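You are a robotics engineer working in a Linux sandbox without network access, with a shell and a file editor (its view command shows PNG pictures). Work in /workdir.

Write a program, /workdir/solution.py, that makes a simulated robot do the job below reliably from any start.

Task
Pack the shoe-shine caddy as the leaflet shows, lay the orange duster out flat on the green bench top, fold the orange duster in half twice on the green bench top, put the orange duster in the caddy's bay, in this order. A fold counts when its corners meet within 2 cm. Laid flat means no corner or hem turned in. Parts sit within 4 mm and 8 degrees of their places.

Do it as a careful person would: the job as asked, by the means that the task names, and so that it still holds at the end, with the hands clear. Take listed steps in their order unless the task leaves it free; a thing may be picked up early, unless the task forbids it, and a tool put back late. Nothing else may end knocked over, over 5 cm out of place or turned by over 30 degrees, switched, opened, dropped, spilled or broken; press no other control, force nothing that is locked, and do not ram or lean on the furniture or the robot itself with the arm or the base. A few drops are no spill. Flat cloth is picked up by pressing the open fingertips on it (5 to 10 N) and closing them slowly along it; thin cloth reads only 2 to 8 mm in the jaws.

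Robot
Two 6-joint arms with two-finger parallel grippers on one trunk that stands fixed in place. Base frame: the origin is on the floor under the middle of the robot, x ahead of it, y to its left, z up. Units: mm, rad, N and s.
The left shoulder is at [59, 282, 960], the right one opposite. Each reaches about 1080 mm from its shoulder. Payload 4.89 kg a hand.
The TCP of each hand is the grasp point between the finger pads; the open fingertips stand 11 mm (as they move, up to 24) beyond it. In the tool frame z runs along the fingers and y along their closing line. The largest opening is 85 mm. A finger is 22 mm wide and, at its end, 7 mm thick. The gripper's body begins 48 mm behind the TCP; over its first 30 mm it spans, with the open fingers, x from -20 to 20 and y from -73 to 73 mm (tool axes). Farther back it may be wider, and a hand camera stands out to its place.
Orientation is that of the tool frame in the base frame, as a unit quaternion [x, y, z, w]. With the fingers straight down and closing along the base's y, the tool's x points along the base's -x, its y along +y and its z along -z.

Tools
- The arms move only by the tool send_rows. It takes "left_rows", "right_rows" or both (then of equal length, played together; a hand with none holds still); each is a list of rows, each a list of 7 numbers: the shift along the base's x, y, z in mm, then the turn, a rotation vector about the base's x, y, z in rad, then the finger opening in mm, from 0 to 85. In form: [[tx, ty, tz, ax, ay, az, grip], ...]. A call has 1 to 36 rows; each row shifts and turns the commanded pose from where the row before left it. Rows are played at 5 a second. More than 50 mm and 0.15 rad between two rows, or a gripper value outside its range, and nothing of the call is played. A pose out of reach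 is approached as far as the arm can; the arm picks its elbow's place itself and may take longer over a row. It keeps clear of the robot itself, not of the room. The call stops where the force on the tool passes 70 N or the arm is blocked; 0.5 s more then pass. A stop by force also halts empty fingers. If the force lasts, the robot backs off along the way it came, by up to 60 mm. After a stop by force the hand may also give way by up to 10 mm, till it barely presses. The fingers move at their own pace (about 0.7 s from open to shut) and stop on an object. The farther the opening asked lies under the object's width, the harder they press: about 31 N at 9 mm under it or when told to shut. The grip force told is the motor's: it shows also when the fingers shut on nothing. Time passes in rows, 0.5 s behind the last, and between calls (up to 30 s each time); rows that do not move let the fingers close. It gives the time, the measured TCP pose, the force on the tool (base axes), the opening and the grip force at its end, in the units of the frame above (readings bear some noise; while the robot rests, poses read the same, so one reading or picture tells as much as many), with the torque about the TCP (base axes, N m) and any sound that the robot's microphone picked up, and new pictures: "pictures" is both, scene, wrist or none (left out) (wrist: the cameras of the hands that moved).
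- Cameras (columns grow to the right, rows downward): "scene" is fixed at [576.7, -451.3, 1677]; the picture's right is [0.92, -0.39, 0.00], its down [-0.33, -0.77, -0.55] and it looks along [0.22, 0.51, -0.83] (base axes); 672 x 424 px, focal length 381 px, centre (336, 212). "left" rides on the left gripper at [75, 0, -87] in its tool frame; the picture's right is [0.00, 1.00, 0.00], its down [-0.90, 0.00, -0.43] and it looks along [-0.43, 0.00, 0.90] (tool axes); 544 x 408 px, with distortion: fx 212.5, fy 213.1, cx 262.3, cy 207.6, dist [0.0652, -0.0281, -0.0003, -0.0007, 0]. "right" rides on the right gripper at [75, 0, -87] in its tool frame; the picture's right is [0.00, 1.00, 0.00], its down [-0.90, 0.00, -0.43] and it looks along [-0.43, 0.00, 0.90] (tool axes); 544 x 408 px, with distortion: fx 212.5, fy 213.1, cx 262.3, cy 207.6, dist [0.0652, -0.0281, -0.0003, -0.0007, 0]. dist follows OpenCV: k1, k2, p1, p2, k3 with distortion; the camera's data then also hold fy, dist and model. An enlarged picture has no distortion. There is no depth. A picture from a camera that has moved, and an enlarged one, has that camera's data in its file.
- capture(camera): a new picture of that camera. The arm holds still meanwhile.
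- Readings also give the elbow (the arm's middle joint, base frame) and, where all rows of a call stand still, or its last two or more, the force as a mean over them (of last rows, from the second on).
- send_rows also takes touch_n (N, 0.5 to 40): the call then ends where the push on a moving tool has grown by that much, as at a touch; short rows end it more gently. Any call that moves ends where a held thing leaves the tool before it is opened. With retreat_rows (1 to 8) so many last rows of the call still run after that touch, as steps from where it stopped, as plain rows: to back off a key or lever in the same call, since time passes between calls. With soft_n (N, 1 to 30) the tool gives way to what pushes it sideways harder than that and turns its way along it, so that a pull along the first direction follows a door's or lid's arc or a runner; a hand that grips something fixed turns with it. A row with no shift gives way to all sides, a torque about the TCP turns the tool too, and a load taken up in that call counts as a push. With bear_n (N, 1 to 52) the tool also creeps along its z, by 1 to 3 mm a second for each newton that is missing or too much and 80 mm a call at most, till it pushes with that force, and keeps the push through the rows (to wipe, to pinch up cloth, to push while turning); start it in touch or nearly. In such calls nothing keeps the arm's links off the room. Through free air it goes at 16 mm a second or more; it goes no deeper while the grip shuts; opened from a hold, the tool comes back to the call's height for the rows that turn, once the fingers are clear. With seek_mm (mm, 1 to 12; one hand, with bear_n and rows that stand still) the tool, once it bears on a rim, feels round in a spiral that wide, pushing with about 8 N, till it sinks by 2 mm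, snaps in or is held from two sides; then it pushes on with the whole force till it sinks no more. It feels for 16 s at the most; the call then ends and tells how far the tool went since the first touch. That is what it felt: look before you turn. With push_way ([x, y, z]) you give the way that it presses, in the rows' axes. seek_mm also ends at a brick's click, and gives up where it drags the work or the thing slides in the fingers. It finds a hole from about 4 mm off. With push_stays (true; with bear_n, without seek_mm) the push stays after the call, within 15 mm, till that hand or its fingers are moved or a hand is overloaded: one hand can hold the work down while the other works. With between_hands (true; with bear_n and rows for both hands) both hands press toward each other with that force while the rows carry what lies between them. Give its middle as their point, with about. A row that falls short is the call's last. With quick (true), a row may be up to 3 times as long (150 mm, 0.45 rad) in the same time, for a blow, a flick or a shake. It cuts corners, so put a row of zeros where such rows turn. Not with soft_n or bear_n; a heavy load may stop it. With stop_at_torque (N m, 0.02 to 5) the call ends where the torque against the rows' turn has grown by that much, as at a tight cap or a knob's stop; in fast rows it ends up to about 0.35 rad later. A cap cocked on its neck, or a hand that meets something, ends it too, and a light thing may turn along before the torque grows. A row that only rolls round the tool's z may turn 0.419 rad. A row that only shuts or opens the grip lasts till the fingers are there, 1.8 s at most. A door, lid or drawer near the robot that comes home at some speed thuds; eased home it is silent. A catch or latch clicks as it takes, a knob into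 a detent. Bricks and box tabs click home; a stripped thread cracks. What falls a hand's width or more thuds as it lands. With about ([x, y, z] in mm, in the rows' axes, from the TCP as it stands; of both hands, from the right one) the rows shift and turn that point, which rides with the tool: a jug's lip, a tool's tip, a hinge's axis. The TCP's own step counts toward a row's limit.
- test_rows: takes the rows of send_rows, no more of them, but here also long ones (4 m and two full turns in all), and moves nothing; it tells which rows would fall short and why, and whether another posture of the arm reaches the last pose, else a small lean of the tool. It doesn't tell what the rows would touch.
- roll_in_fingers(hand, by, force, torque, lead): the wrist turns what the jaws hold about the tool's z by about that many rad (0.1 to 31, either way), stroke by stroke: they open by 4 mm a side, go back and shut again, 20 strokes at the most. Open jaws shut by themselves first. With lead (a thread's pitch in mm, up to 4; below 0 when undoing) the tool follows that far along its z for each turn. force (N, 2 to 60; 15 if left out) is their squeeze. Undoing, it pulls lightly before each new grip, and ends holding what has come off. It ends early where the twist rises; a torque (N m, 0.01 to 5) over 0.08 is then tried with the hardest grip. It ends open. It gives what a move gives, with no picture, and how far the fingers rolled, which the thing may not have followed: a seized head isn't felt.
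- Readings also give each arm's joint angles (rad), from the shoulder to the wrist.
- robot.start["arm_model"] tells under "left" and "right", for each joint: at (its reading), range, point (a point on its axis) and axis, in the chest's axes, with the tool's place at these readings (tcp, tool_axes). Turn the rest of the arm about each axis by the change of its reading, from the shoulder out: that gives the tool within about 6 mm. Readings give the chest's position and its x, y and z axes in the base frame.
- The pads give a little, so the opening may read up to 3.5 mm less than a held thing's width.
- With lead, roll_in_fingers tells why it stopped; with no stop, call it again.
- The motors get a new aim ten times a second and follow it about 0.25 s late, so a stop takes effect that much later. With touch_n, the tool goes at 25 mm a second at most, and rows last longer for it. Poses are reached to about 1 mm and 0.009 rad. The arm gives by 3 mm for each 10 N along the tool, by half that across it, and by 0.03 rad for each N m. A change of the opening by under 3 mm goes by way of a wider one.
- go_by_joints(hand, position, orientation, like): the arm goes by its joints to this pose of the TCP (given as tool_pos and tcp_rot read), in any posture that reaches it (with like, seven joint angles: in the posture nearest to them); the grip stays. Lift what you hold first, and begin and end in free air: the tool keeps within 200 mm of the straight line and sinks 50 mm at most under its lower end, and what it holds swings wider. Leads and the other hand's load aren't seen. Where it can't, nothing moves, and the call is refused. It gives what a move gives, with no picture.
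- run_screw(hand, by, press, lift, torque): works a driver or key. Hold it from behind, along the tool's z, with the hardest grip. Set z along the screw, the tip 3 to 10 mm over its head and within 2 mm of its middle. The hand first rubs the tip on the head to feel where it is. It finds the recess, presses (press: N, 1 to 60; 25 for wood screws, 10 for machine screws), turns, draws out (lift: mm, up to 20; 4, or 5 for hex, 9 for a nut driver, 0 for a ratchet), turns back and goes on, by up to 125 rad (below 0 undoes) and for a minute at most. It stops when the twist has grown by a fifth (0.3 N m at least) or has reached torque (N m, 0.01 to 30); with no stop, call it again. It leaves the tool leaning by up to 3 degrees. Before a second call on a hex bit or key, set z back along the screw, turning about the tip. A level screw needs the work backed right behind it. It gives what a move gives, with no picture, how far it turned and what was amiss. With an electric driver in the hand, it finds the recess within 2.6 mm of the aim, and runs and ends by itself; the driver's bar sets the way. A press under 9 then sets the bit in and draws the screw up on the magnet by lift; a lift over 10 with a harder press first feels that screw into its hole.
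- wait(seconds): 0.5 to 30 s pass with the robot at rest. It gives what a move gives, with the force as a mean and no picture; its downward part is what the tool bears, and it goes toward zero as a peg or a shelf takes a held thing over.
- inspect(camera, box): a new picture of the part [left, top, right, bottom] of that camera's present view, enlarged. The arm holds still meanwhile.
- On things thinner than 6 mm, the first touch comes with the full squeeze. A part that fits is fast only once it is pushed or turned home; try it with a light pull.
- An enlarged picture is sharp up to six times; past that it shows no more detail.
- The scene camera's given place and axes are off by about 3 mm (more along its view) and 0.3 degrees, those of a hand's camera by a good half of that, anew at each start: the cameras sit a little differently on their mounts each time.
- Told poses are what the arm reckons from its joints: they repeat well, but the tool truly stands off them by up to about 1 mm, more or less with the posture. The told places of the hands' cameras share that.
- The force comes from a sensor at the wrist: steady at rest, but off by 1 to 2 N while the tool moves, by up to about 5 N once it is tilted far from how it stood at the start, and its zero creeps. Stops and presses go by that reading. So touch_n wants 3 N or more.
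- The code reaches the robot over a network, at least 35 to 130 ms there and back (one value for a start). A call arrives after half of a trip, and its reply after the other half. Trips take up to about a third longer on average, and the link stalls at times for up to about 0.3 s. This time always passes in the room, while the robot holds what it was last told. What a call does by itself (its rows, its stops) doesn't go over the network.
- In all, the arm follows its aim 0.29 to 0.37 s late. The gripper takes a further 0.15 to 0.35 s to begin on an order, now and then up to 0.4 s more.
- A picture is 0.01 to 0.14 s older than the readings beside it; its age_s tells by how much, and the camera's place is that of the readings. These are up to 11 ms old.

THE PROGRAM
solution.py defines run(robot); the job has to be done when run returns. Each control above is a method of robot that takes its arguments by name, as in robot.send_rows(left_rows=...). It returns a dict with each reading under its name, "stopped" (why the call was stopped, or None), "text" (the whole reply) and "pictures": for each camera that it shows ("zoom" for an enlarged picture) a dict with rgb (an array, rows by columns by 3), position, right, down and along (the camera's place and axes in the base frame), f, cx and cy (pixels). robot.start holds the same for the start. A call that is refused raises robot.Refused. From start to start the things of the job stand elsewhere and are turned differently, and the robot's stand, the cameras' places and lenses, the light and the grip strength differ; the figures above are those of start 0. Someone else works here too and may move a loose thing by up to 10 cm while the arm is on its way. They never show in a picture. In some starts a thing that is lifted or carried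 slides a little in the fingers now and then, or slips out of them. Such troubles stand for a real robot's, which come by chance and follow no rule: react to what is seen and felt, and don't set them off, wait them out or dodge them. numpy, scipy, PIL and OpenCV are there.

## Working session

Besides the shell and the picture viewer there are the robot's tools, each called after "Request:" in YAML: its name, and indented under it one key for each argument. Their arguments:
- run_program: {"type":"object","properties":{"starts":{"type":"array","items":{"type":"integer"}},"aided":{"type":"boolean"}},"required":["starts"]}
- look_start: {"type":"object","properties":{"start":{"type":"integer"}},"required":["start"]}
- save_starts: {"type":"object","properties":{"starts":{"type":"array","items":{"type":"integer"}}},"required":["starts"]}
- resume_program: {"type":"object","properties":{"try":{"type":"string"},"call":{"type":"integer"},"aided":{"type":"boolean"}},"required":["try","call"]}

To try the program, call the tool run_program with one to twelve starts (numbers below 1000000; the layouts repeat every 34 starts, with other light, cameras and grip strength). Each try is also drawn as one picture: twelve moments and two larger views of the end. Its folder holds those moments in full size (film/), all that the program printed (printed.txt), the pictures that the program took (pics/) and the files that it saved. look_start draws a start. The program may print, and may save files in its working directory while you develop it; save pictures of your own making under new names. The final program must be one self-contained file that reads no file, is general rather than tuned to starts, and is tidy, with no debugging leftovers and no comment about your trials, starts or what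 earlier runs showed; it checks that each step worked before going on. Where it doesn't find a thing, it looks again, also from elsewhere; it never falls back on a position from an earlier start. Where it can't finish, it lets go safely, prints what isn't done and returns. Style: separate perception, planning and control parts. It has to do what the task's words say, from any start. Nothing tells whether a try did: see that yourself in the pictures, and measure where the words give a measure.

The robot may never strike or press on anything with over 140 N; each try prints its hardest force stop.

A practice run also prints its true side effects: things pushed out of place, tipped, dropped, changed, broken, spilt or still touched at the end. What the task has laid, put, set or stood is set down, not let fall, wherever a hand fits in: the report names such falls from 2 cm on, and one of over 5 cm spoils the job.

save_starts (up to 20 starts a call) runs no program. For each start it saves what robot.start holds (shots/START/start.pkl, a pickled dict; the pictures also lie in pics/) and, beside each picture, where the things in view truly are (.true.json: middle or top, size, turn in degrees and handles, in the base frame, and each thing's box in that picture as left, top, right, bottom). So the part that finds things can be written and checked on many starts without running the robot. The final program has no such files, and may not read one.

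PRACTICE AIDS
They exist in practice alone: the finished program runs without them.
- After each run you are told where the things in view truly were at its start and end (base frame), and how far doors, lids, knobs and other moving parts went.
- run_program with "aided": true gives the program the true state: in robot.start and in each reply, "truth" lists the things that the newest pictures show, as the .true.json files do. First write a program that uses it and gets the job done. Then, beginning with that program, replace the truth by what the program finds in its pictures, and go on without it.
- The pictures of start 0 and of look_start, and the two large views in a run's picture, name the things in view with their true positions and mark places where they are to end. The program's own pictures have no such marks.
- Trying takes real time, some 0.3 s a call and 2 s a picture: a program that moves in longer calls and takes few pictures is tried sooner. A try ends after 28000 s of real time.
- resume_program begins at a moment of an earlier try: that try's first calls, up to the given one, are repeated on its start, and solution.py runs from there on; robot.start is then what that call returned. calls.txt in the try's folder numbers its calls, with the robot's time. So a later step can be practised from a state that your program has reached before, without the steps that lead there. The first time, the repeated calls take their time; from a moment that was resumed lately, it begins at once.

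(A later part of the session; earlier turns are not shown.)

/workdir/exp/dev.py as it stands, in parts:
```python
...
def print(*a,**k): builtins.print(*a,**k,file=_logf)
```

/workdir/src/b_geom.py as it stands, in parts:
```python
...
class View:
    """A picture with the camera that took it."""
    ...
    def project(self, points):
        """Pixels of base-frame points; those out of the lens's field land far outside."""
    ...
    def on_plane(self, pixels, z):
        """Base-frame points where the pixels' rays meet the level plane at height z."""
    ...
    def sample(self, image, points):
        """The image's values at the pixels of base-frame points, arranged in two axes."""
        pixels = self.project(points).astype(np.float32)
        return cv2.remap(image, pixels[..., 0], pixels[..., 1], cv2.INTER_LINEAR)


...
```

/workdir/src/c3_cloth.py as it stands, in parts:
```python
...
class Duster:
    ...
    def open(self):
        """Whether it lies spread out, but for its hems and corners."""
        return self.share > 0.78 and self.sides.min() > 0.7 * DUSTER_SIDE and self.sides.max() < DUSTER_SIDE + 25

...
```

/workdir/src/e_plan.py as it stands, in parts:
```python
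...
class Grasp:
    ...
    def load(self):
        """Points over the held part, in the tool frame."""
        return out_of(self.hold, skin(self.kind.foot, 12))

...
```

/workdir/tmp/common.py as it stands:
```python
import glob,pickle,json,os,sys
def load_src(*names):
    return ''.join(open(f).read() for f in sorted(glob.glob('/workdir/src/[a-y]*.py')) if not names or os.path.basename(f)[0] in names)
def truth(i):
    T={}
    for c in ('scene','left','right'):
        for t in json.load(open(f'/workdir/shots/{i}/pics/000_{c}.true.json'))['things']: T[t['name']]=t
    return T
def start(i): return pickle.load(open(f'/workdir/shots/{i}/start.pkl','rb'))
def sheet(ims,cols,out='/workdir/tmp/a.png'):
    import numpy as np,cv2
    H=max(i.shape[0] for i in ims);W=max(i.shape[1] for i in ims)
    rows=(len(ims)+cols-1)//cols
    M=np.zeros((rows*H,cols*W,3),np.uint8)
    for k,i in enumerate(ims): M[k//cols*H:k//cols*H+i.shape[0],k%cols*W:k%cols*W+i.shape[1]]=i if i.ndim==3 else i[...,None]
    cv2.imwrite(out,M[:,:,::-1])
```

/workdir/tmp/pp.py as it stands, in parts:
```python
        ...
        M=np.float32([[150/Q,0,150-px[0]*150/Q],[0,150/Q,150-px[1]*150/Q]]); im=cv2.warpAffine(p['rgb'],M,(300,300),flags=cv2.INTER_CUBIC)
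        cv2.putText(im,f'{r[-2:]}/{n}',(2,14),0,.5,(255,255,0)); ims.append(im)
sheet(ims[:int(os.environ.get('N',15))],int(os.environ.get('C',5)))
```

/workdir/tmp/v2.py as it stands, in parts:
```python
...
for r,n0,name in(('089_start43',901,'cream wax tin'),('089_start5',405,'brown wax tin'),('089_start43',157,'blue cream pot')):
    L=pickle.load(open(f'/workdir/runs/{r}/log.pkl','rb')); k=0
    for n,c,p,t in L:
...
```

Request:
save_starts:
  starts: [102,103,104,105,106,107,108,109,110,111,112,113,114,115,116,117,118,119,120,121]

```text
shots/102: start.pkl, pics/000_scene.true.json, pics/000_right.true.json, pics/000_left.true.json
shots/103: start.pkl, pics/000_scene.true.json, pics/000_right.true.json, pics/000_left.true.json
shots/104: start.pkl, pics/000_scene.true.json, pics/000_right.true.json, pics/000_left.true.json
shots/105: start.pkl, pics/000_scene.true.json, pics/000_right.true.json, pics/000_left.true.json
shots/106: start.pkl, pics/000_scene.true.json, pics/000_right.true.json, pics/000_left.true.json
shots/107: start.pkl, pics/000_scene.true.json, pics/000_right.true.json, pics/000_left.true.json
shots/108: start.pkl, pics/000_scene.true.json, pics/000_right.true.json, pics/000_left.true.json
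shots/109: start.pkl, pics/000_scene.true.json, pics/000_right.true.json, pics/000_left.true.json
shots/110: start.pkl, pics/000_scene.true.json, pics/000_right.true.json, pics/000_left.true.json
shots/111: start.pkl, pics/000_scene.true.json, pics/000_right.true.json, pics/000_left.true.json
shots/112: start.pkl, pics/000_scene.true.json, pics/000_right.true.json, pics/000_left.true.json
shots/113: start.pkl, pics/000_scene.true.json, pics/000_right.true.json, pics/000_left.true.json
shots/114: start.pkl, pics/000_scene.true.json, pics/000_right.true.json, pics/000_left.true.json
shots/115: start.pkl, pics/000_scene.true.json, pics/000_right.true.json, pics/000_left.true.json
shots/116: start.pkl, pics/000_scene.true.json, pics/000_right.true.json, pics/000_left.true.json
shots/117: start.pkl, pics/000_scene.true.json, pics/000_right.true.json, pics/000_left.true.json
shots/118: start.pkl, pics/000_scene.true.json, pics/000_right.true.json, pics/000_left.true.json
shots/119: start.pkl, pics/000_scene.true.json, pics/000_right.true.json, pics/000_left.true.json
shots/120: start.pkl, pics/000_scene.true.json, pics/000_right.true.json, pics/000_left.true.json
shots/121: start.pkl, pics/000_scene.true.json, pics/000_right.true.json, pics/000_left.true.json
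```

Request:
save_starts:
  starts: [136,137,138,139,140,141,142,143,144,145,146,147,148,149,150,151,152,153,154,155]

```text
shots/136: start.pkl, pics/000_scene.true.json, pics/000_right.true.json, pics/000_left.true.json
shots/137: start.pkl, pics/000_scene.true.json, pics/000_right.true.json, pics/000_left.true.json
shots/138: start.pkl, pics/000_scene.true.json, pics/000_right.true.json, pics/000_left.true.json
shots/139: start.pkl, pics/000_scene.true.json, pics/000_right.true.json, pics/000_left.true.json
shots/140: start.pkl, pics/000_scene.true.json, pics/000_right.true.json, pics/000_left.true.json
shots/141: start.pkl, pics/000_scene.true.json, pics/000_right.true.json, pics/000_left.true.json
shots/142: start.pkl, pics/000_scene.true.json, pics/000_right.true.json, pics/000_left.true.json
shots/143: start.pkl, pics/000_scene.true.json, pics/000_right.true.json, pics/000_left.true.json
shots/144: start.pkl, pics/000_scene.true.json, pics/000_right.true.json, pics/000_left.true.json
shots/145: start.pkl, pics/000_scene.true.json, pics/000_right.true.json, pics/000_left.true.json
shots/146: start.pkl, pics/000_scene.true.json, pics/000_right.true.json, pics/000_left.true.json
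shots/147: start.pkl, pics/000_scene.true.json, pics/000_right.true.json, pics/000_left.true.json
shots/148: start.pkl, pics/000_scene.true.json, pics/000_right.true.json, pics/000_left.true.json
shots/149: start.pkl, pics/000_scene.true.json, pics/000_right.true.json, pics/000_left.true.json
shots/150: start.pkl, pics/000_scene.true.json, pics/000_right.true.json, pics/000_left.true.json
shots/151: start.pkl, pics/000_scene.true.json, pics/000_right.true.json, pics/000_left.true.json
shots/152: start.pkl, pics/000_scene.true.json, pics/000_right.true.json, pics/000_left.true.json
shots/153: start.pkl, pics/000_scene.true.json, pics/000_right.true.json, pics/000_left.true.json
shots/154: start.pkl, pics/000_scene.true.json, pics/000_right.true.json, pics/000_left.true.json
shots/155: start.pkl, pics/000_scene.true.json, pics/000_right.true.json, pics/000_left.true.json
```

Request:
save_starts:
  starts: [170,171,172,173,174,175,176,177,178,179,180,181,182,183,184,185,186,187,188,189]

```text
shots/170: start.pkl, pics/000_scene.true.json, pics/000_right.true.json, pics/000_left.true.json
shots/171: start.pkl, pics/000_scene.true.json, pics/000_right.true.json, pics/000_left.true.json
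shots/172: start.pkl, pics/000_scene.true.json, pics/000_right.true.json, pics/000_left.true.json
shots/173: start.pkl, pics/000_scene.true.json, pics/000_right.true.json, pics/000_left.true.json
shots/174: start.pkl, pics/000_scene.true.json, pics/000_right.true.json, pics/000_left.true.json
shots/175: start.pkl, pics/000_scene.true.json, pics/000_right.true.json, pics/000_left.true.json
shots/176: start.pkl, pics/000_scene.true.json, pics/000_right.true.json, pics/000_left.true.json
shots/177: start.pkl, pics/000_scene.true.json, pics/000_right.true.json, pics/000_left.true.json
shots/178: start.pkl, pics/000_scene.true.json, pics/000_right.true.json, pics/000_left.true.json
shots/179: start.pkl, pics/000_scene.true.json, pics/000_right.true.json, pics/000_left.true.json
shots/180: start.pkl, pics/000_scene.true.json, pics/000_right.true.json, pics/000_left.true.json
shots/181: start.pkl, pics/000_scene.true.json, pics/000_right.true.json, pics/000_left.true.json
shots/182: start.pkl, pics/000_scene.true.json, pics/000_right.true.json, pics/000_left.true.json
shots/183: start.pkl, pics/000_scene.true.json, pics/000_right.true.json, pics/000_left.true.json
shots/184: start.pkl, pics/000_scene.true.json, pics/000_right.true.json, pics/000_left.true.json
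shots/185: start.pkl, pics/000_scene.true.json, pics/000_right.true.json, pics/000_left.true.json
shots/186: start.pkl, pics/000_scene.true.json, pics/000_right.true.json, pics/000_left.true.json
shots/187: start.pkl, pics/000_scene.true.json, pics/000_right.true.json, pics/000_left.true.json
shots/188: start.pkl, pics/000_scene.true.json, pics/000_right.true.json, pics/000_left.true.json
shots/189: start.pkl, pics/000_scene.true.json, pics/000_right.true.json, pics/000_left.true.json
```

```bash
cd /workdir/tmp; python3 - <<'EOF'
from common import *
import cv2,numpy as np
dirs=sorted(glob.glob('/workdir/shots/*'),key=lambda d:int(d.split('/')[-1]))+sorted(glob.glob('/workdir/runs/090_start*'))
rows=[]
for d in dirs:
    st=[]
    for c in ('left','right','scene'):
        im=cv2.imread(f'{d}/pics/000_{c}.png')[:,:,::-1]; top=im[:240] if c!='scene' else im
        st.append(((top.max(2)>=252).mean(),np.median(top[...,1])))
    rows.append((d,st))
rows.sort(key=lambda r:-max(r[1][0][0],r[1][1][0]))
print(len(rows))
for d,st in rows[:22]: print(d.split('/')[-1],*[f'{a:.2f}/{b:.0f}' for a,b in st])
dark=sorted(rows,key=lambda r:min(r[1][0][1],r[1][1][1]))
print('dark'); 
for d,st in dark[:5]: print(d.split('/')[-1],*[f'{a:.2f}/{b:.0f}' for a,b in st])
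ims=[]
for d,st in rows[:10]+dark[:2]:
    for c in ('left','right','scene'):
        im=cv2.resize(cv2.imread(f'{d}/pics/000_{c}.png')[:,:,::-1],(272,204),interpolation=cv2.INTER_AREA).copy(); cv2.putText(im,d.split('/')[-1][-7:],(2,14),0,.5,(255,0,255)); ims.append(im)
sheet(ims,6)
EOF
cat /workdir/runs/090_start83/pics/004_right.json
```

```text
112
090_start83 0.00/141 0.63/254 0.04/139
17 0.15/187 0.00/120 0.02/120
148 0.00/158 0.12/146 0.02/138
49 0.00/131 0.08/147 0.00/112
51 0.00/143 0.06/139 0.00/97
119 0.05/179 0.00/111 0.00/107
150 0.05/167 0.01/129 0.00/121
5 0.00/133 0.05/145 0.00/115
103 0.00/127 0.05/121 0.00/119
53 0.05/173 0.01/122 0.00/109
13 0.00/128 0.03/143 0.00/132
185 0.00/151 0.03/142 0.01/122
090_start87 0.00/172 0.02/142 0.05/148
112 0.02/138 0.00/98 0.01/105
152 0.00/170 0.01/135 0.12/147
178 0.01/164 0.00/113 0.06/142
6 0.01/143 0.00/109 0.00/120
48 0.00/153 0.00/139 0.00/120
110 0.00/176 0.00/101 0.00/137
44 0.00/122 0.00/123 0.00/111
41 0.00/143 0.00/109 0.01/116
090_start80 0.00/145 0.00/114 0.03/121
dark
118 0.00/133 0.00/84 0.00/99
145 0.00/143 0.00/88 0.00/129
4 0.00/130 0.00/94 0.00/93
35 0.00/145 0.00/94 0.00/107
179 0.00/153 0.00/94 0.00/109
{"position": [508.2, -86.9, 1299.8], "right": [-0.2132, 0.977, 0.0002], "down": [0.8835, 0.1926, 0.427], "along": [0.4171, 0.0912, -0.9043], "f": 212.5, "cx": 262.3, "cy": 207.6, "fy": 213.1, "dist": [0.0652, -0.0281, -0.0003, -0.0007, 0], "model": "radial", "age_s": 0.044}
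```

View /workdir/tmp/a.png

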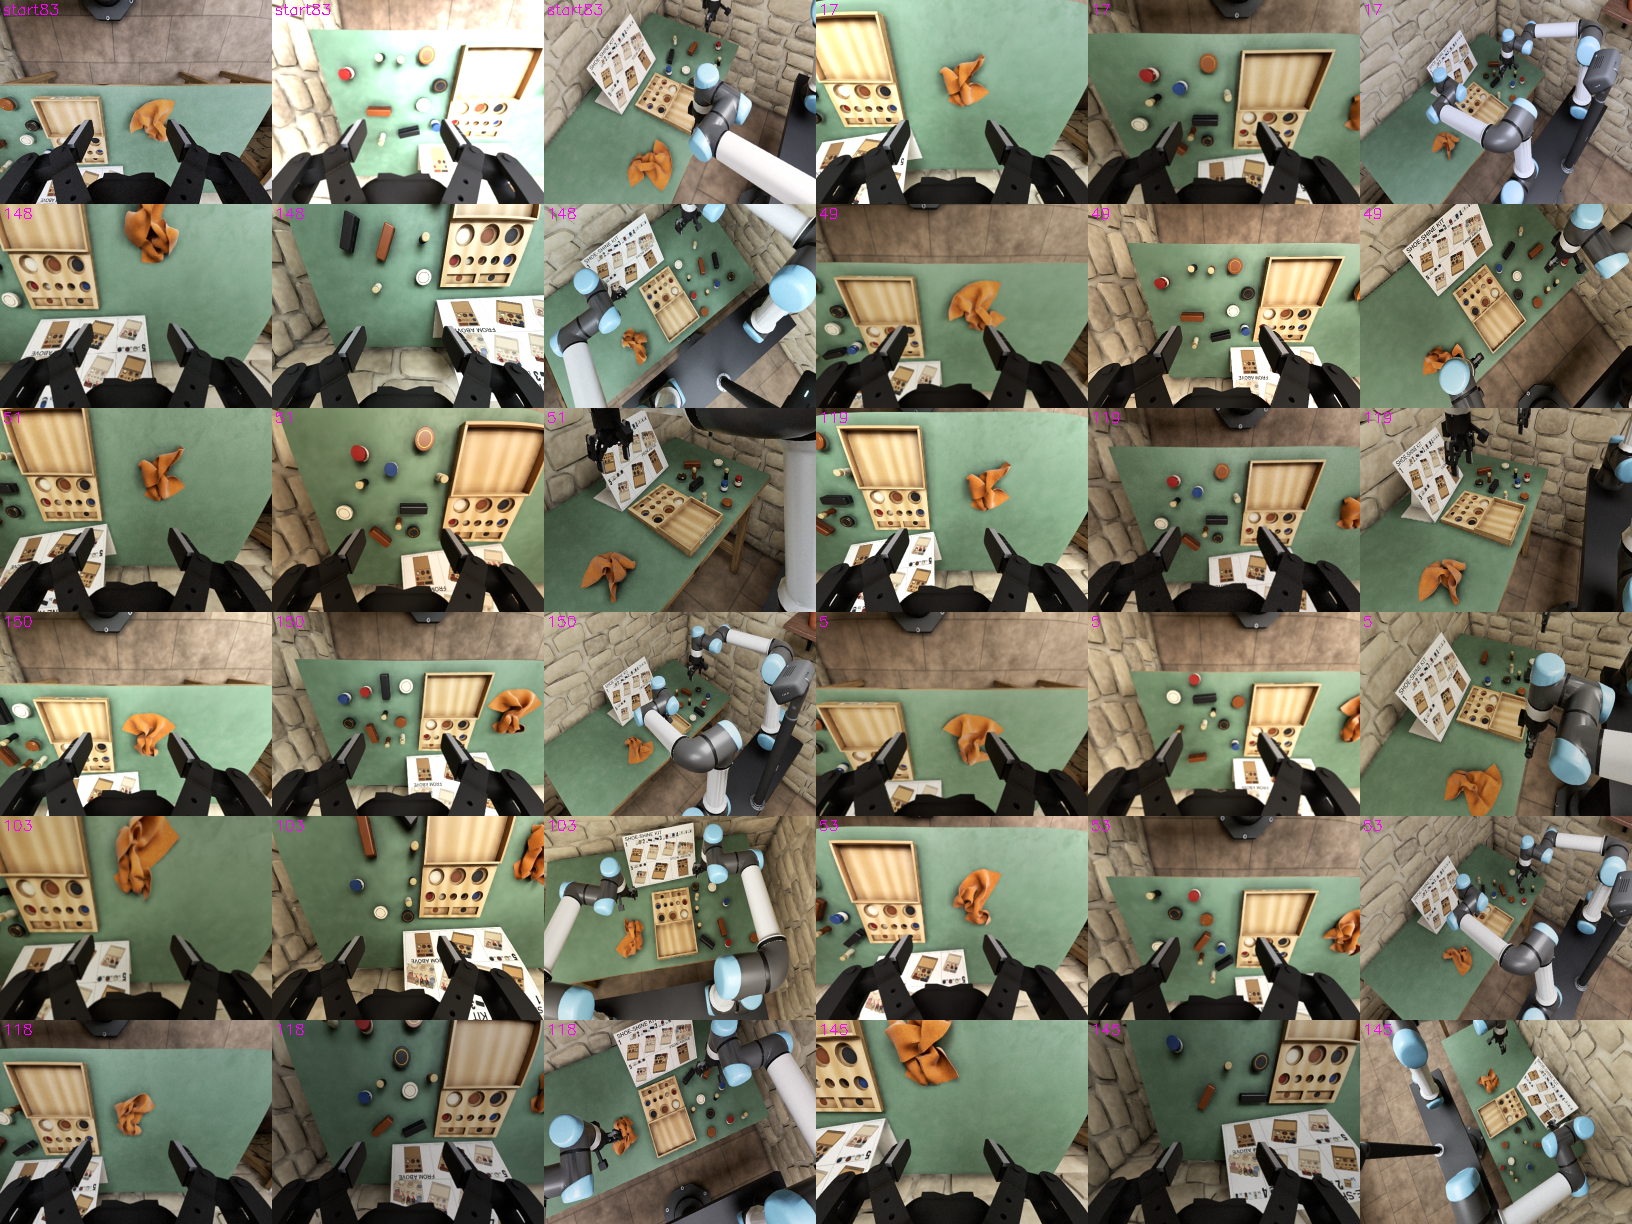

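```bash
cd /workdir/runs; c() { sed -n '/PACKED/,$p' 090_start$1/dev.txt | grep -v "call \| pinched \| laid \| caddy " | sed -E 's/^\[([0-9]+) [0-9]+ r[0-9]+\]/\1/; s/ seen +/ /; s/, /,/g' | cut -c1-110; }; for s in 76 81 86; do echo "=== $s"; c $s; done
```

```text
=== 76
PACKED
212 0.33/0.34 3:0.9 2:0.9 -:0.2 -:0.2 
230 0.30/0.28 -:0.2 -:0.2 -:0.1 -:0.1 
254 0.43/0.42 0:0.8 3:0.2 -:0.2 3:0.1 
278 0.71/0.69 3:0.8 -:0.6 0:0.3 -:0.2 
305 0.72/0.71 3:0.9 0:0.8 1:0.7 2:0.2 
328 0.99/0.96 in 18 true [-5,-12,2,-36] z [8,13,0,0] 
    wipe 136deg [11]
336 0.98/0.95 in 13 true [0,-10,3,-32] z [7,14,0,0] 
358 0.94/0.91 in 24 true [4,-34,2,-46] z [0,6,6,16] 
389 0.94/0.93 in 32 true [-8,-50,4,-33] z [7,18,0,0] 
413 0.95/0.92 in 19 true [3,-35,-8,-45] z [0,7,3,17] 
447 0.96/0.94 in 20 true [-10,-52,2,-29] z [7,13,0,1] 
483 0.95/0.92 in 21 true [2,-30,-10,-48] z [0,4,10,16] 
516 0.83/0.82 in 50 true [-19,-66,0,-68] z [8,4,0,4] 
542 0.94/0.91 in 23 true [-2,-36,-13,-58] z [0,5,8,10] 
580 0.93/0.92 in 25 true [-24,-58,-3,-57] z [0,12,0,5] 
613 0.93/0.9 in 23 true [-12,-37,-15,-54] z [15,5,11,9] 
646 0.77/0.75 2:0.9 -:0.7 3:0.5 1:0.2 
672 0.82/0.79 in 49 true [-29,-81,-28,-72] z [15,3,4,10] 
699 0.80/0.78 in 49 true [-22,-100,-18,-69] z [21,0,20,4] 
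715 0.83/0.79 in 44 true [-20,-94,-12,-90] z [0,23,0,12] 
727 0.23/0.23 -:0.2 1:0.1 3:0.1 -:0.1 
duster: it is not in the jaws; looking again
742 0.25/0.24 -:0.2 -:0.2 1:0.1 -:0.1 
755 0.25/0.24 -:0.3 -:0.2 -:0.1 -:0.1 
774 0.28/0.27 -:0.4 -:0.2 -:0.2 -:0.1 
786 0.28/0.27 -:0.6 0:0.4 -:0.2 -:0.1 
GAVE UP Trouble('the duster does not lie flat')
real 2466.4483003616333
=== 81
PACKED
263 0.47/0.46 2:0.9 3:0.8 0:0.6 
289 1.03/1.0 in 7 true [3,2,0,2] z [0,3,0,1] 
FLAT
309 0.46/0.46 [259,120,285,131,298,300] box [288,134] top 762.0 
FOLD1 [22,49,44] [18,6,12] [-60,-2,11] True
342 0.56/0.57 [271,145,277,142,307,312] box [281,152] top 752.0 
FOLD1 [0,0,0] [26,-3,0] [29,2,4] True
353 0.29/0.3 [133,152,137,142,199,199] box [141,157] top 764.0 
FOLD2 [0,15,7] SPREAD 34 xy 33 [[-3,26,0],[-5,1,6],[-15,29,7]] False
362 0.29/0.29 [133,151,136,143,199,199] box [141,157] top 762.0 
FOLD2 [0,11,0] SPREAD 33 xy 32 [[-4,27,0],[-5,1,6],[-14,29,6]] False
duster: it is not folded neatly; looking again
364 0.30/0.29 [134,153,138,145,202,202] box [143,159] top 762.0 
376 0.21/0.2 -:0.7 -:0.4 -:0.3 0:0.1 
388 0.17/0.18 0:0.6 -:0.5 -:0.2 -:0.1 
400 0.16/0.17 -:0.2 -:0.2 0:0.1 -:0.1 
412 0.27/0.27 1:0.2 -:0.1 2:0.0 3:0.0 
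424 0.30/0.29 -:0.5 2:0.4 -:0.1 -:0.1 
436 0.31/0.29 1:0.7 2:0.6 -:0.5 -:0.3 
449 0.18/0.18 -:0.7 -:0.2 -:0.2 -:0.1 
461 0.24/0.24 -:0.6 -:0.3 -:0.3 -:0.1 
473 0.24/0.24 -:0.2 2:0.2 -:0.2 1:0.1 
486 0.25/0.25 -:0.3 2:0.2 0:0.1 0:0.1 
499 0.30/0.3 -:0.3 -:0.2 -:0.1 -:0.0 
511 0.35/0.33 -:0.3 -:0.3 -:0.2 -:0.1 
524 0.19/0.18 -:0.2 1:0.2 -:0.0 
536 0.25/0.24 -:0.4 -:0.4 -:0.1 2:0.1 
549 0.27/0.25 1:0.5 -:0.1 -:0.1 3:0.1 
561 0.24/0.23 3:0.6 -:0.3 0:0.2 1:0.1 
574 0.31/0.3 -:0.2 3:0.2 -:0.1 -:0.1 
586 0.34/0.32 3:0.4 -:0.1 -:0.1 -:0.1 
599 0.28/0.27 -:0.7 1:0.2 -:0.1 0:0.1 
611 0.32/0.32 -:0.5 0:0.3 1:0.2 -:0.2 
639 0.41/0.44 3:0.8 -:0.6 -:0.2 0:0.1 
669 0.51/0.51 2:0.8 3:0.7 0:0.5 -:0.3 
697 0.46/0.47 2:0.3 -:0.1 0:0.1 0:0.1 
GAVE UP Trouble('the duster does not lie flat')
real 2295.814487695694
=== 86
PACKED
213 0.35/0.35 3:0.8 2:0.6 -:0.1 0:0.1 
236 0.94/0.92 in 18 true [4,-17,-20,6] z [0,5,0,2] 
260 1.03/1.0 in 8 true [-4,2,3,3] z [5,0,6,4] 
FLAT
281 0.52/0.51 [276,130,283,121,305,307] box [286,142] top 758.0 
FOLD1 [0,62,0] [13,24,10] [-5,9,11] True
296 0.53/0.51 [279,128,280,125,305,308] box [283,141] top 758.0 
FOLD1 [0,0,0] [7,17,11] [-8,11,13] True
307 0.26/0.27 [140,130,134,135,192,189] box [143,140] top 769.0 
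FOLD2 [9,24,8] SPREAD 17 xy 11 [[7,5,4],[6,9,5],[0,10,13]] True
316 0.26/0.27 [139,130,134,134,190,189] box [143,140] top 762.0 
FOLD2 [0,0,0] SPREAD 19 xy 13 [[8,5,3],[6,7,5],[5,12,14]] True
334 0.19/0.21 -:0.4 -:0.4 3:0.3 -:0.1 
STOWED SPREAD 39 xy 22 [[22,3,5],[15,-2,11],[9,-4,38]] wall -13 turn -3 False
duster: it does not lie folded in the bay; looking again
337 0.20/0.21 -:0.4 -:0.4 3:0.3 -:0.1 
352 0.28/0.27 -:0.5 -:0.2 2:0.2 -:0.2 
365 0.26/0.25 3:0.1 -:0.1 2:0.0 
377 0.23/0.22 -:0.4 -:0.4 3:0.3 2:0.3 
391 0.20/0.2 3:0.2 -:0.1 0:0.1 2:0.0 
403 0.28/0.27 -:0.7 -:0.4 -:0.3 3:0.1 
415 0.33/0.32 -:0.6 -:0.3 -:0.3 -:0.2 
429 0.33/0.3 -:0.2 -:0.2 -:0.1 0:0.1 
445 0.31/0.29 1:0.3 -:0.1 -:0.1 
460 0.23/0.23 -:0.3 0:0.3 -:0.1 3:0.1 
472 0.35/0.34 -:0.3 -:0.2 -:0.1 -:0.1 
485 0.31/0.31 -:0.6 0:0.1 -:0.1 -:0.0 
497 0.26/0.25 2:0.7 1:0.2 -:0.1 -:0.1 
509 0.31/0.3 -:0.5 2:0.3 0:0.0 1:0.0 
522 0.25/0.24 -:0.2 -:0.2 0:0.1 0:0.1 
535 0.23/0.23 -:0.2 -:0.1 -:0.1 -:0.1 
547 0.30/0.28 1:0.4 -:0.2 -:0.1 -:0.1 
559 0.30/0.28 [153,116,126,142,193,186] box [160,171] top 792.0 
571 0.32/0.3 -:0.2 -:0.1 2:0.1 -:0.1 
584 0.34/0.31 -:0.2 2:0.2 2:0.1 -:0.1 
597 0.20/0.19 -:0.2 -:0.2 -:0.2 -:0.1 
609 0.24/0.22 -:0.3 0:0.3 -:0.2 -:0.1 
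621 0.34/0.34 2:0.4 -:0.2 1:0.2 -:0.2 
636 0.21/0.2 -:0.4 -:0.3 -:0.2 -:0.2 
GAVE UP Trouble('the duster does not lie flat')
real 2089.9477071762085
```

```bash
cd /workdir/runs; c() { sed -n '/PACKED/,$p' 090_start$1/dev.txt | grep -v "call \| pinched \| laid \| caddy " | sed -E 's/^\[([0-9]+) [0-9]+ r[0-9]+\]/\1/; s/ seen +/ /; s/, /,/g' | cut -c1-100; }; for s in 68 70 73 75 80 85 87; do echo "=== $s"; c $s; done; cat ../tmp/sh.py
```

```text
=== 68
PACKED
238 0.27/0.26 3:0.9 0:0.1 -:0.1 1:0.1 
255 0.26/0.26 0:0.4 -:0.3 -:0.2 -:0.1 
282 0.43/0.43 3:0.3 1:0.2 -:0.1 -:0.1 
314 0.83/0.8 in 52 true [-62,-72,-2,-63] z [0,1,5,14] 
333 0.91/0.89 in 70 true [-74,-48,1,1] z [3,18,0,0] 
355 1.01/0.98 in 5 true [-7,-10,-6,1] z [12,13,7,15] 
FLAT
368 0.50/0.5 [122,280,133,260,294,302] box [138,283] top 760.0 
FOLD1 [54,36,40] [83,-10,9] [-56,19,12] True
407 0.51/0.51 [281,134,264,127,305,300] box [283,139] top 760.0 
FOLD1 [0,0,0] [62,-53,10] [-33,44,13] True
duster: the second fold is out of reach; looking again
410 0.51/0.51 [283,135,266,127,306,302] box [284,139] top 760.0 
422 0.25/0.23 -:0.5 -:0.2 -:0.1 -:0.1 
442 0.34/0.34 -:0.7 2:0.4 0:0.2 -:0.2 
467 0.73/0.72 2:0.9 1:0.8 -:0.5 0:0.1 
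493 1.02/0.98 in 7 true [-9,4,-2,-4] z [0,18,12,8] 
FLAT
506 0.50/0.5 [131,277,131,262,296,303] box [140,284] top 769.0 
FOLD1 [58,0,69] [-68,10,7] [-58,1,9] True
532 0.52/0.51 [133,274,131,276,308,303] box [141,279] top 753.0 
FOLD1 [0,0,0] [1,8,3] [0,7,5] True
543 0.26/0.27 [134,133,136,137,192,190] box [141,141] top 763.0 
FOLD2 [0,23,0] SPREAD 20 xy 16 [[7,0,3],[5,6,6],[-4,11,16]] True
552 0.26/0.27 [135,133,135,137,192,190] box [141,141] top 760.0 
FOLD2 [0,0,0] SPREAD 18 xy 14 [[7,0,3],[5,5,5],[-4,9,15]] True
567 0.25/0.26 [128,131,136,133,186,189] box [141,139] top 783.0 
STOWED SPREAD 24 xy 15 [[4,-1,5],[-4,12,6],[-2,-1,24]] wall -13 turn -2 True
DONE
real 1687.8868083953857
=== 70
PACKED
198 0.38/0.37 3:0.7 2:0.7 0:0.2 -:0.1 
223 0.44/0.43 0:0.8 -:0.7 3:0.2 -:0.2 
duster: it is not in the jaws; looking again
238 0.44/0.44 0:0.6 -:0.6 3:0.1 -:0.1 
272 0.99/0.98 in 47 true [1,2,-47,-54] z [10,0,2,8] 
296 1.02/1.0 in 5 true [2,0,1,-6] z [0,8,8,2] 
FLAT
315 0.51/0.52 [269,132,277,130,302,303] box [281,137] top 760.0 
FOLD1 [11,0,0] [-8,2,13] [-4,0,6] True
326 0.26/0.28 [136,136,134,132,189,192] box [139,141] top 767.0 
FOLD2 [0,23,28] SPREAD 15 xy 15 [[2,9,4],[-11,3,5],[-1,0,8]] True
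348 0.26/0.27 [134,135,134,133,190,190] box [139,141] top 756.0 
FOLD2 [0,0,6] SPREAD 11 xy 11 [[2,7,4],[0,0,5],[-7,0,6]] True
366 0.26/0.26 [143,127,118,136,185,185] box [144,148] top 782.0 
STOWED SPREAD 21 xy 21 [[-11,-3,4],[-11,-9,5],[-7,-19,5]] wall -3 turn -3 True
DONE
real 989.476544380188
=== 73
PACKED
201 0.43/0.44 2:0.8 0:0.8 3:0.8 1:0.0 
225 0.43/0.44 1:0.7 0:0.2 -:0.1 2:0.1 
252 0.55/0.56 1:0.9 2:0.1 0:0.1 
duster: it is not in the jaws; looking again
269 0.55/0.56 1:0.7 2:0.2 0:0.1 0:0.1 
296 0.91/0.89 in 29 true [3,-21,-44,-32] z [3,0,16,0] 
331 1.00/0.97 in 18 true [-3,1,-12,-20] z [0,8,0,25] 
    wipe -150deg [18]
341 1.01/1.0 in 35 true [2,4,-2,-9] z [2,7,0,15] 
376 1.02/1.0 in 21 true [7,7,-23,-29] z [3,0,12,0] 
398 1.03/1.0 in 12 true [7,8,-6,-19] z [0,4,0,20] 
    wipe -136deg [12]
406 1.03/1.0 in 8 true [7,8,-2,-10] z [0,4,0,21] 
FLAT
428 0.51/0.52 [265,126,277,135,299,303] box [281,140] top 759.0 
FOLD1 [9,0,0] [-12,1,15] [-3,5,2] True
439 0.26/0.28 [134,135,134,134,187,193] box [140,143] top 774.0 
FOLD2 [20,32,15] SPREAD 44 xy 44 [[-30,10,4],[-5,44,5],[0,11,12]] True
469 0.26/0.27 [131,134,134,134,186,191] box [141,144] top 760.0 
FOLD2 [0,0,0] SPREAD 41 xy 41 [[8,22,3],[-31,7,3],[1,7,8]] True
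487 0.25/0.26 -:0.8 -:0.7 0:0.1 -:0.1 
STOWED SPREAD 38 xy 38 [[15,10,3],[25,29,3],[8,24,18]] wall 0 turn -6 False
duster: it does not lie folded in the bay; looking again
490 0.26/0.26 -:0.9 -:0.6 -:0.1 -:0.1 
508 0.30/0.29 [131,129,146,141,193,194] box [160,160] top 779.0 
528 0.32/0.33 0:0.7 1:0.7 -:0.4 -:0.3 
duster: it is not in the jaws; looking again
544 0.30/0.31 0:0.7 1:0.4 -:0.3 -:0.2 
560 0.30/0.3 -:0.2 -:0.1 -:0.1 
583 0.41/0.41 -:0.5 0:0.4 -:0.3 -:0.2 
606 0.73/0.71 0:0.8 -:0.5 -:0.2 1:0.2 
628 1.02/1.0 in 17 true [-6,-2,-20,-17] z [2,19,14,0] 
duster: it is not in the jaws; looking again
645 0.98/0.95 in 15 true [-5,-21,-26,-17] z [2,20,19,0] 
680 0.89/0.88 in 34 true [1,-16,-24,-56] z [3,0,29,1] 
705 1.01/0.98 in 16 true [-5,-6,-17,-19] z [3,17,9,0] 
732 1.01/0.99 in 10 true [1,-3,-13,-10] z [1,0,10,19] 
    wipe 139deg [10]
740 1.01/0.99 in 10 true [1,-3,-12,-10] z [1,0,9,19] 
FLAT
762 0.49/0.5 [263,129,274,125,291,303] box [281,136] top 760.0 
FOLD1 [0,0,36] [-1,-1,3] [-34,-11,11] True
776 0.49/0.5 [263,129,275,125,292,303] box [280,136] top 768.0 
FOLD1 [0,0,17] [-1,0,3] [-15,-4,21] True
784 0.49/0.5 [264,128,275,125,292,304] box [280,136] top 767.0 
FOLD1 [0,0,15] [-1,0,3] [-12,-4,20] True
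792 0.49/0.5 [264,128,274,125,292,303] box [280,136] top 766.0 
FOLD1 [0,0,14] [-1,0,3] [-11,-5,19] True
803 0.25/0.27 [129,134,135,127,179,191] box [138,141] top 764.0 
FOLD2 [0,29,20] SPREAD 26 xy 26 [[8,-24,3],[8,-24,6],[2,-20,15]] True
826 0.25/0.27 [130,134,133,129,181,191] box [139,138] top 763.0 
FOLD2 [0,0,10] SPREAD 27 xy 26 [[9,-24,3],[9,-24,5],[2,-21,16]] True
847 0.25/0.25 [137,123,126,136,178,191] box [141,138] top 790.0 
STOWED SPREAD 32 xy 24 [[-2,-8,3],[6,-9,4],[-18,-11,24]] wall -6 turn -1 True
DONE
real 2594.8136966228485
=== 75
PACKED
243 0.29/0.3 3:0.6 -:0.3 -:0.1 0:0.1 
266 0.66/0.65 0:0.9 -:0.3 3:0.2 3:0.1 
289 0.91/0.89 0:0.8 2:0.5 -:0.2 -:0.1 
312 0.85/0.84 0:0.9 2:0.8 -:0.2 
331 0.91/0.89 0:0.8 2:0.8 -:0.2 
duster: it is not in the jaws; looking again
348 0.88/0.86 0:0.9 3:0.3 -:0.2 2:0.1 
374 1.01/0.99 in 6 true [-1,-3,-10,-6] z [9,4,6,15] 
FLAT
395 0.51/0.51 [266,125,277,132,303,298] box [280,139] top 756.0 
FOLD1 [10,0,0] [-7,-1,6] [4,0,2] True
406 0.32/0.33 -:0.8 0:0.7 -:0.5 -:0.4 
FOLD2 [0,20,0] SPREAD 133 xy 132 [[109,44,3],[130,0,8],[131,7,13]] False
duster: it is not folded neatly; looking again
409 0.33/0.33 -:0.9 0:0.7 -:0.5 -:0.4 
431 0.31/0.31 0:0.7 -:0.5 -:0.2 -:0.1 
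449 0.77/0.73 0:0.8 3:0.5 1:0.2 2:0.1 
477 1.01/0.99 in 8 true [-7,2,-4,-7] z [6,0,0,13] 
FLAT
duster: it is not in the jaws; looking again
496 0.99/0.97 in 16 true [2,-2,-23,-5] z [5,0,0,12] 
531 1.02/0.99 in 10 true [-4,-10,0,-4] z [2,17,5,0] 
569 1.03/1.0 in 11 true [-4,2,3,-2] z [0,13,2,0] 
592 1.02/1.0 in 10 true [4,3,-1,-2] z [0,1,0,0] 
FLAT
duster: it is not in the jaws; looking again
612 1.01/0.98 in 11 true [-6,4,-13,0] z [0,1,0,3] 
636 1.02/1.0 in 15 true [-12,4,-13,-5] z [19,6,6,0] 
    wipe -144deg [15]
644 0.68/0.69 1:0.8 2:0.8 0:0.5 -:0.2 
675 1.01/0.99 in 5 true [2,0,-6,5] z [0,0,8,4] 
FLAT
699 0.51/0.51 [271,133,276,134,303,306] box [279,137] top 757.0 
FOLD1 [12,0,0] [-6,5,15] [-5,-1,13] True
710 0.26/0.27 [134,135,133,134,188,191] box [138,140] top 760.0 
FOLD2 [8,10,9] SPREAD 20 xy 12 [[-3,1,4],[-4,2,5],[-12,1,16]] True
728 0.25/0.27 [135,124,125,134,180,186] box [139,141] top 774.0 
STOWED SPREAD 21 xy 9 [[-5,-1,20],[3,4,20],[1,0,21]] wall -8 turn -2 True
DONE
real 1934.398311138153
=== 80
PACKED
259 0.26/0.26 3:0.8 1:0.4 -:0.3 -:0.1 
274 0.26/0.25 0:0.6 1:0.3 -:0.1 -:0.1 
296 0.34/0.35 1:0.7 -:0.5 0:0.3 -:0.2 
duster: it is not in the jaws; looking again
313 0.33/0.34 -:0.7 -:0.3 0:0.3 1:0.3 
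337 0.37/0.38 1:0.5 0:0.2 -:0.1 2:0.1 
359 0.97/0.95 in 12 true [-17,1,3,0] z [3,12,0,0] 
385 1.03/1.0 in 12 true [3,-2,-9,-20] z [7,0,13,14] 
    wipe 139deg [12]
393 1.02/1.0 in 5 true [2,-2,0,-6] z [7,0,13,16] 
FLAT
412 0.51/0.51 [127,274,131,274,302,303] box [137,280] top 758.0 
FOLD1 [8,0,12] [-2,-2,0] [0,-10,0] True
425 0.29/0.3 [138,155,131,148,198,206] box [141,158] top 766.0 
FOLD2 [55,59,57] SPREAD 53 xy 53 [[8,2,1],[-45,8,2],[-17,10,11]] False
469 0.29/0.3 [133,152,133,150,198,204] box [143,156] top 760.0 
FOLD2 [49,44,37] SPREAD 55 xy 55 [[55,4,4],[50,2,5],[27,8,8]] False
513 0.29/0.3 [133,152,134,152,200,205] box [140,158] top 759.0 
FOLD2 [48,43,38] SPREAD 51 xy 51 [[51,3,2],[48,2,3],[21,6,6]] False
557 0.29/0.3 [133,152,135,152,200,204] box [141,157] top 759.0 
FOLD2 [48,43,37] SPREAD 51 xy 51 [[51,7,2],[50,5,3],[20,7,6]] False
duster: it is not folded neatly; looking again
560 0.30/0.3 [134,155,136,155,204,207] box [143,159] top 759.0 
588 0.50/0.49 2:0.7 -:0.4 1:0.2 -:0.2 
duster: it is not in the jaws; looking again
607 0.31/0.3 -:0.4 -:0.4 -:0.3 -:0.2 
632 0.44/0.43 3:0.7 -:0.4 2:0.1 
654 0.97/0.93 in 21 true [-1,-39,-14,-10] z [8,6,19,16] 
677 1.01/0.97 in 12 true [2,-23,-11,-24] z [2,0,0,0] 
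705 1.03/1.0 in 7 true [5,-9,2,-8] z [6,7,15,19] 
FLAT
724 0.51/0.52 [132,277,126,277,306,305] box [137,282] top 765.0 
FOLD1 [0,0,24] [1,2,1] [-13,-16,9] True
733 0.51/0.52 [132,279,127,277,308,306] box [137,281] top 758.0 
FOLD1 [0,0,0] [1,3,1] [1,-5,1] True
746 0.26/0.27 [136,135,131,134,191,188] box [142,142] top 770.0 
FOLD2 [0,34,19] SPREAD 20 xy 18 [[-2,4,1],[3,7,7],[-10,16,8]] True
769 0.26/0.27 [134,135,136,136,191,193] box [140,143] top 759.0 
FOLD2 [0,0,0] SPREAD 10 xy 7 [[-1,3,1],[-3,4,6],[3,7,7]] True
784 0.25/0.26 [130,132,134,124,181,187] box [142,136] top 775.0 
STOWED SPREAD 16 xy 15 [[-3,3,1],[2,15,5],[-6,5,11]] wall -4 turn 6 True
DONE
real 2213.115792274475
=== 85
PACKED
231 0.25/0.27 [139,145,144,134,199,198] box [168,157] top 813.0 
245 0.27/0.26 1:0.8 0:0.3 3:0.3 -:0.2 
272 0.67/0.66 0:0.9 3:0.7 1:0.6 
297 1.02/0.99 in 5 true [4,5,2,4] z [8,0,3,9] 
FLAT
316 0.50/0.51 [131,270,131,277,304,303] box [137,281] top 755.0 
FOLD1 [0,0,0] [8,2,6] [-1,-3,4] True
327 0.26/0.27 [135,133,137,134,190,191] box [142,139] top 762.0 
FOLD2 [0,18,0] SPREAD 12 xy 12 [[-4,-11,1],[-3,-4,2],[-8,-3,4]] True
336 0.26/0.27 [136,134,136,133,190,191] box [143,138] top 762.0 
FOLD2 [0,0,0] SPREAD 13 xy 12 [[-3,-11,1],[-4,-5,2],[-9,-5,7]] True
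351 0.23/0.24 -:0.6 -:0.6 0:0.4 -:0.3 
STOWED SPREAD 19 xy 13 [[13,-2,12],[11,-1,13],[5,-9,16]] wall -13 turn -9 True
DONE
real 837.6319944858551
=== 87
PACKED
218 0.31/0.31 3:0.7 -:0.3 1:0.1 0:0.1 
244 0.81/0.8 in 42 true [3,-55,-11,-29] z [0,1,0,0] 
272 1.02/1.0 in 5 true [4,0,-2,2] z [7,11,4,10] 
FLAT
292 0.51/0.53 [272,133,275,132,304,304] box [280,138] top 757.0 
FOLD1 [10,0,15] [-4,2,6] [5,6,0] True
300 0.51/0.53 [273,133,276,132,305,304] box [280,137] top 753.0 
FOLD1 [0,0,0] [-3,3,5] [3,3,0] True
314 0.26/0.28 [142,134,134,132,188,195] box [145,138] top 766.0 
FOLD2 [24,47,34] SPREAD 29 xy 29 [[-3,1,2],[-28,8,5],[-3,8,10]] False
351 0.26/0.28 [137,133,134,132,188,191] box [141,140] top 760.0 
FOLD2 [0,7,0] SPREAD 21 xy 20 [[-19,-5,1],[-2,0,2],[-3,5,10]] True
369 0.25/0.26 [115,134,134,128,182,179] box [138,149] top 784.0 
STOWED SPREAD 33 xy 26 [[-2,-20,4],[-18,-19,9],[-16,-21,19]] wall 0 turn -6 True
DONE
real 862.7248640060425
# sh.py cols w run kinds [filter]: picture and shadow map, turned so that `way` points up
from common import *
import rec
exec(load_src('a','b','c'))
def views(run,kind,cond='1',key='after'):
  cache={}
  for s,r in rec.load(run):
    if r['kind'] in kind and key in r and eval(cond):
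        d=f'/workdir/runs/{run}_start{s}'
        if s not in cache: cache={s:({n:p for n,c,p,t in pickle.load(open(d+'/log.pkl','rb')) if c=='zoom'},{x[0]:x for x in pickle.load(open(d+'/seen.pkl','rb'))})}
        L,S=cache[s]; n,o,t,m=S[r[key]['n']]; v=View(L[n]); g=Grid(o.min(0)-20,o.max(0)+20,1.0); z={'fold1':744,'fold2':748,'stow':760}.get(r['kind'],742); rgb=v.sample(v.rgb,g.points(z))
        mask=np.zeros(g.shape,np.uint8); cv2.fillPoly(mask,[np.round(g.cell(o))[:,::-1].astype(np.int32)],1)
        yield s,r,n,v,z,Duster(o,True,partial(g.read,thin_shadows(rgb,mask>0))),np.array(t['own_corners'])
if __name__=='__main__':
  cols,w,run,kind=int(sys.argv[1]),int(sys.argv[2]),sys.argv[3],sys.argv[4].split(','); ims=[]
  for s,r,n,v,z,d,C in views(run,kind,*sys.argv[5:]):
    way=r['way']; c=d.tips.mean(0); R=np.ptp(d.outline@left_of(way))/2+10; Q=np.ptp(d.outline@way)/2+10; k=2*R/w
    u,x=np.mgrid[Q:-Q:-k,R:-R:-k]; P=c+u[...,None]*way+x[...,None]*left_of(way)
    im=v.sample(v.rgb,np.dstack([P,0*u+z])).copy(); sh=np.clip(d.shadows(P)*1000,0,255).astype(np.uint8); sh=np.dstack([sh,sh,sh*(sh<100)]).astype(np.uint8)
    for q in C:
        y,x=(Q-(q[:2]-c)@way)/k,(R-(q[:2]-c)@left_of(way))/k
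        cv2.circle(im,(int(x),int(y)),2,(0,0,255),-1); cv2.putText(im,f'{q[2]-z+5:.0f}',(int(x)+2,int(y)+12),0,.35,(255,255,255))
    cv2.putText(sh,f"{s}/{n} {r.get('width','')}",(2,len(sh)-4),0,.45,(0,255,255)); ims.append(np.vstack([im,sh]))
  sheet(ims,cols)
```

```bash
cd /workdir/tmp; cat > sv.py <<'EOF'
# sv.py cols w run_start:n,n,.. ... : rectified looks at the duster with its true corners (robot at the bottom)
from common import *
exec(load_src('a','b','c'))
cols,w=int(sys.argv[1]),int(sys.argv[2]); ims=[]
for spec in sys.argv[3:]:
    r,ns=spec.split(':'); d=f'/workdir/runs/{r}'; ns=[int(x) for x in ns.split(',')]
    L={n:p for n,c,p,t in pickle.load(open(d+'/log.pkl','rb')) if c=='zoom' and n in ns}; S={x[0]:x for x in pickle.load(open(d+'/seen.pkl','rb'))}
    for n in ns:
        _,o,t,m=S[n]; v=View(L[n]); c=(o.min(0)+o.max(0))/2; R=max(np.ptp(o,axis=0).max()/2+12,90); k=2*R/w; z=float(os.environ.get('Z',742))
        u,x=np.mgrid[R:-R:-k,R:-R:-k]; P=np.dstack([c[0]+u,c[1]+x,0*u+z]); im=v.sample(v.rgb,P).copy()
        for i,q in enumerate(np.array(t['own_corners'])):
            p=v.on_plane(v.project(q[None]),z)[0]; y,x=(R-(p[0]-c[0]))/k,(R-(p[1]-c[1]))/k
            cv2.circle(im,(int(x),int(y)),2,(0,0,255),-1); cv2.putText(im,f'{i}:{q[2]-741:.0f}',(int(np.clip(x+2,0,w-40)),int(np.clip(y+12,10,w-4))),0,.4,(255,255,255))
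        cv2.putText(im,f"{r[-2:]}/{n}",(w//2-25,w//2),0,.5,(0,0,0)); ims.append(im)
sheet(ims,cols)
EOF
python3 sv.py 4 390 090_start76:305,328,336,358,389,413,447,483,516,542,580,613
```

```text
(no output)
```

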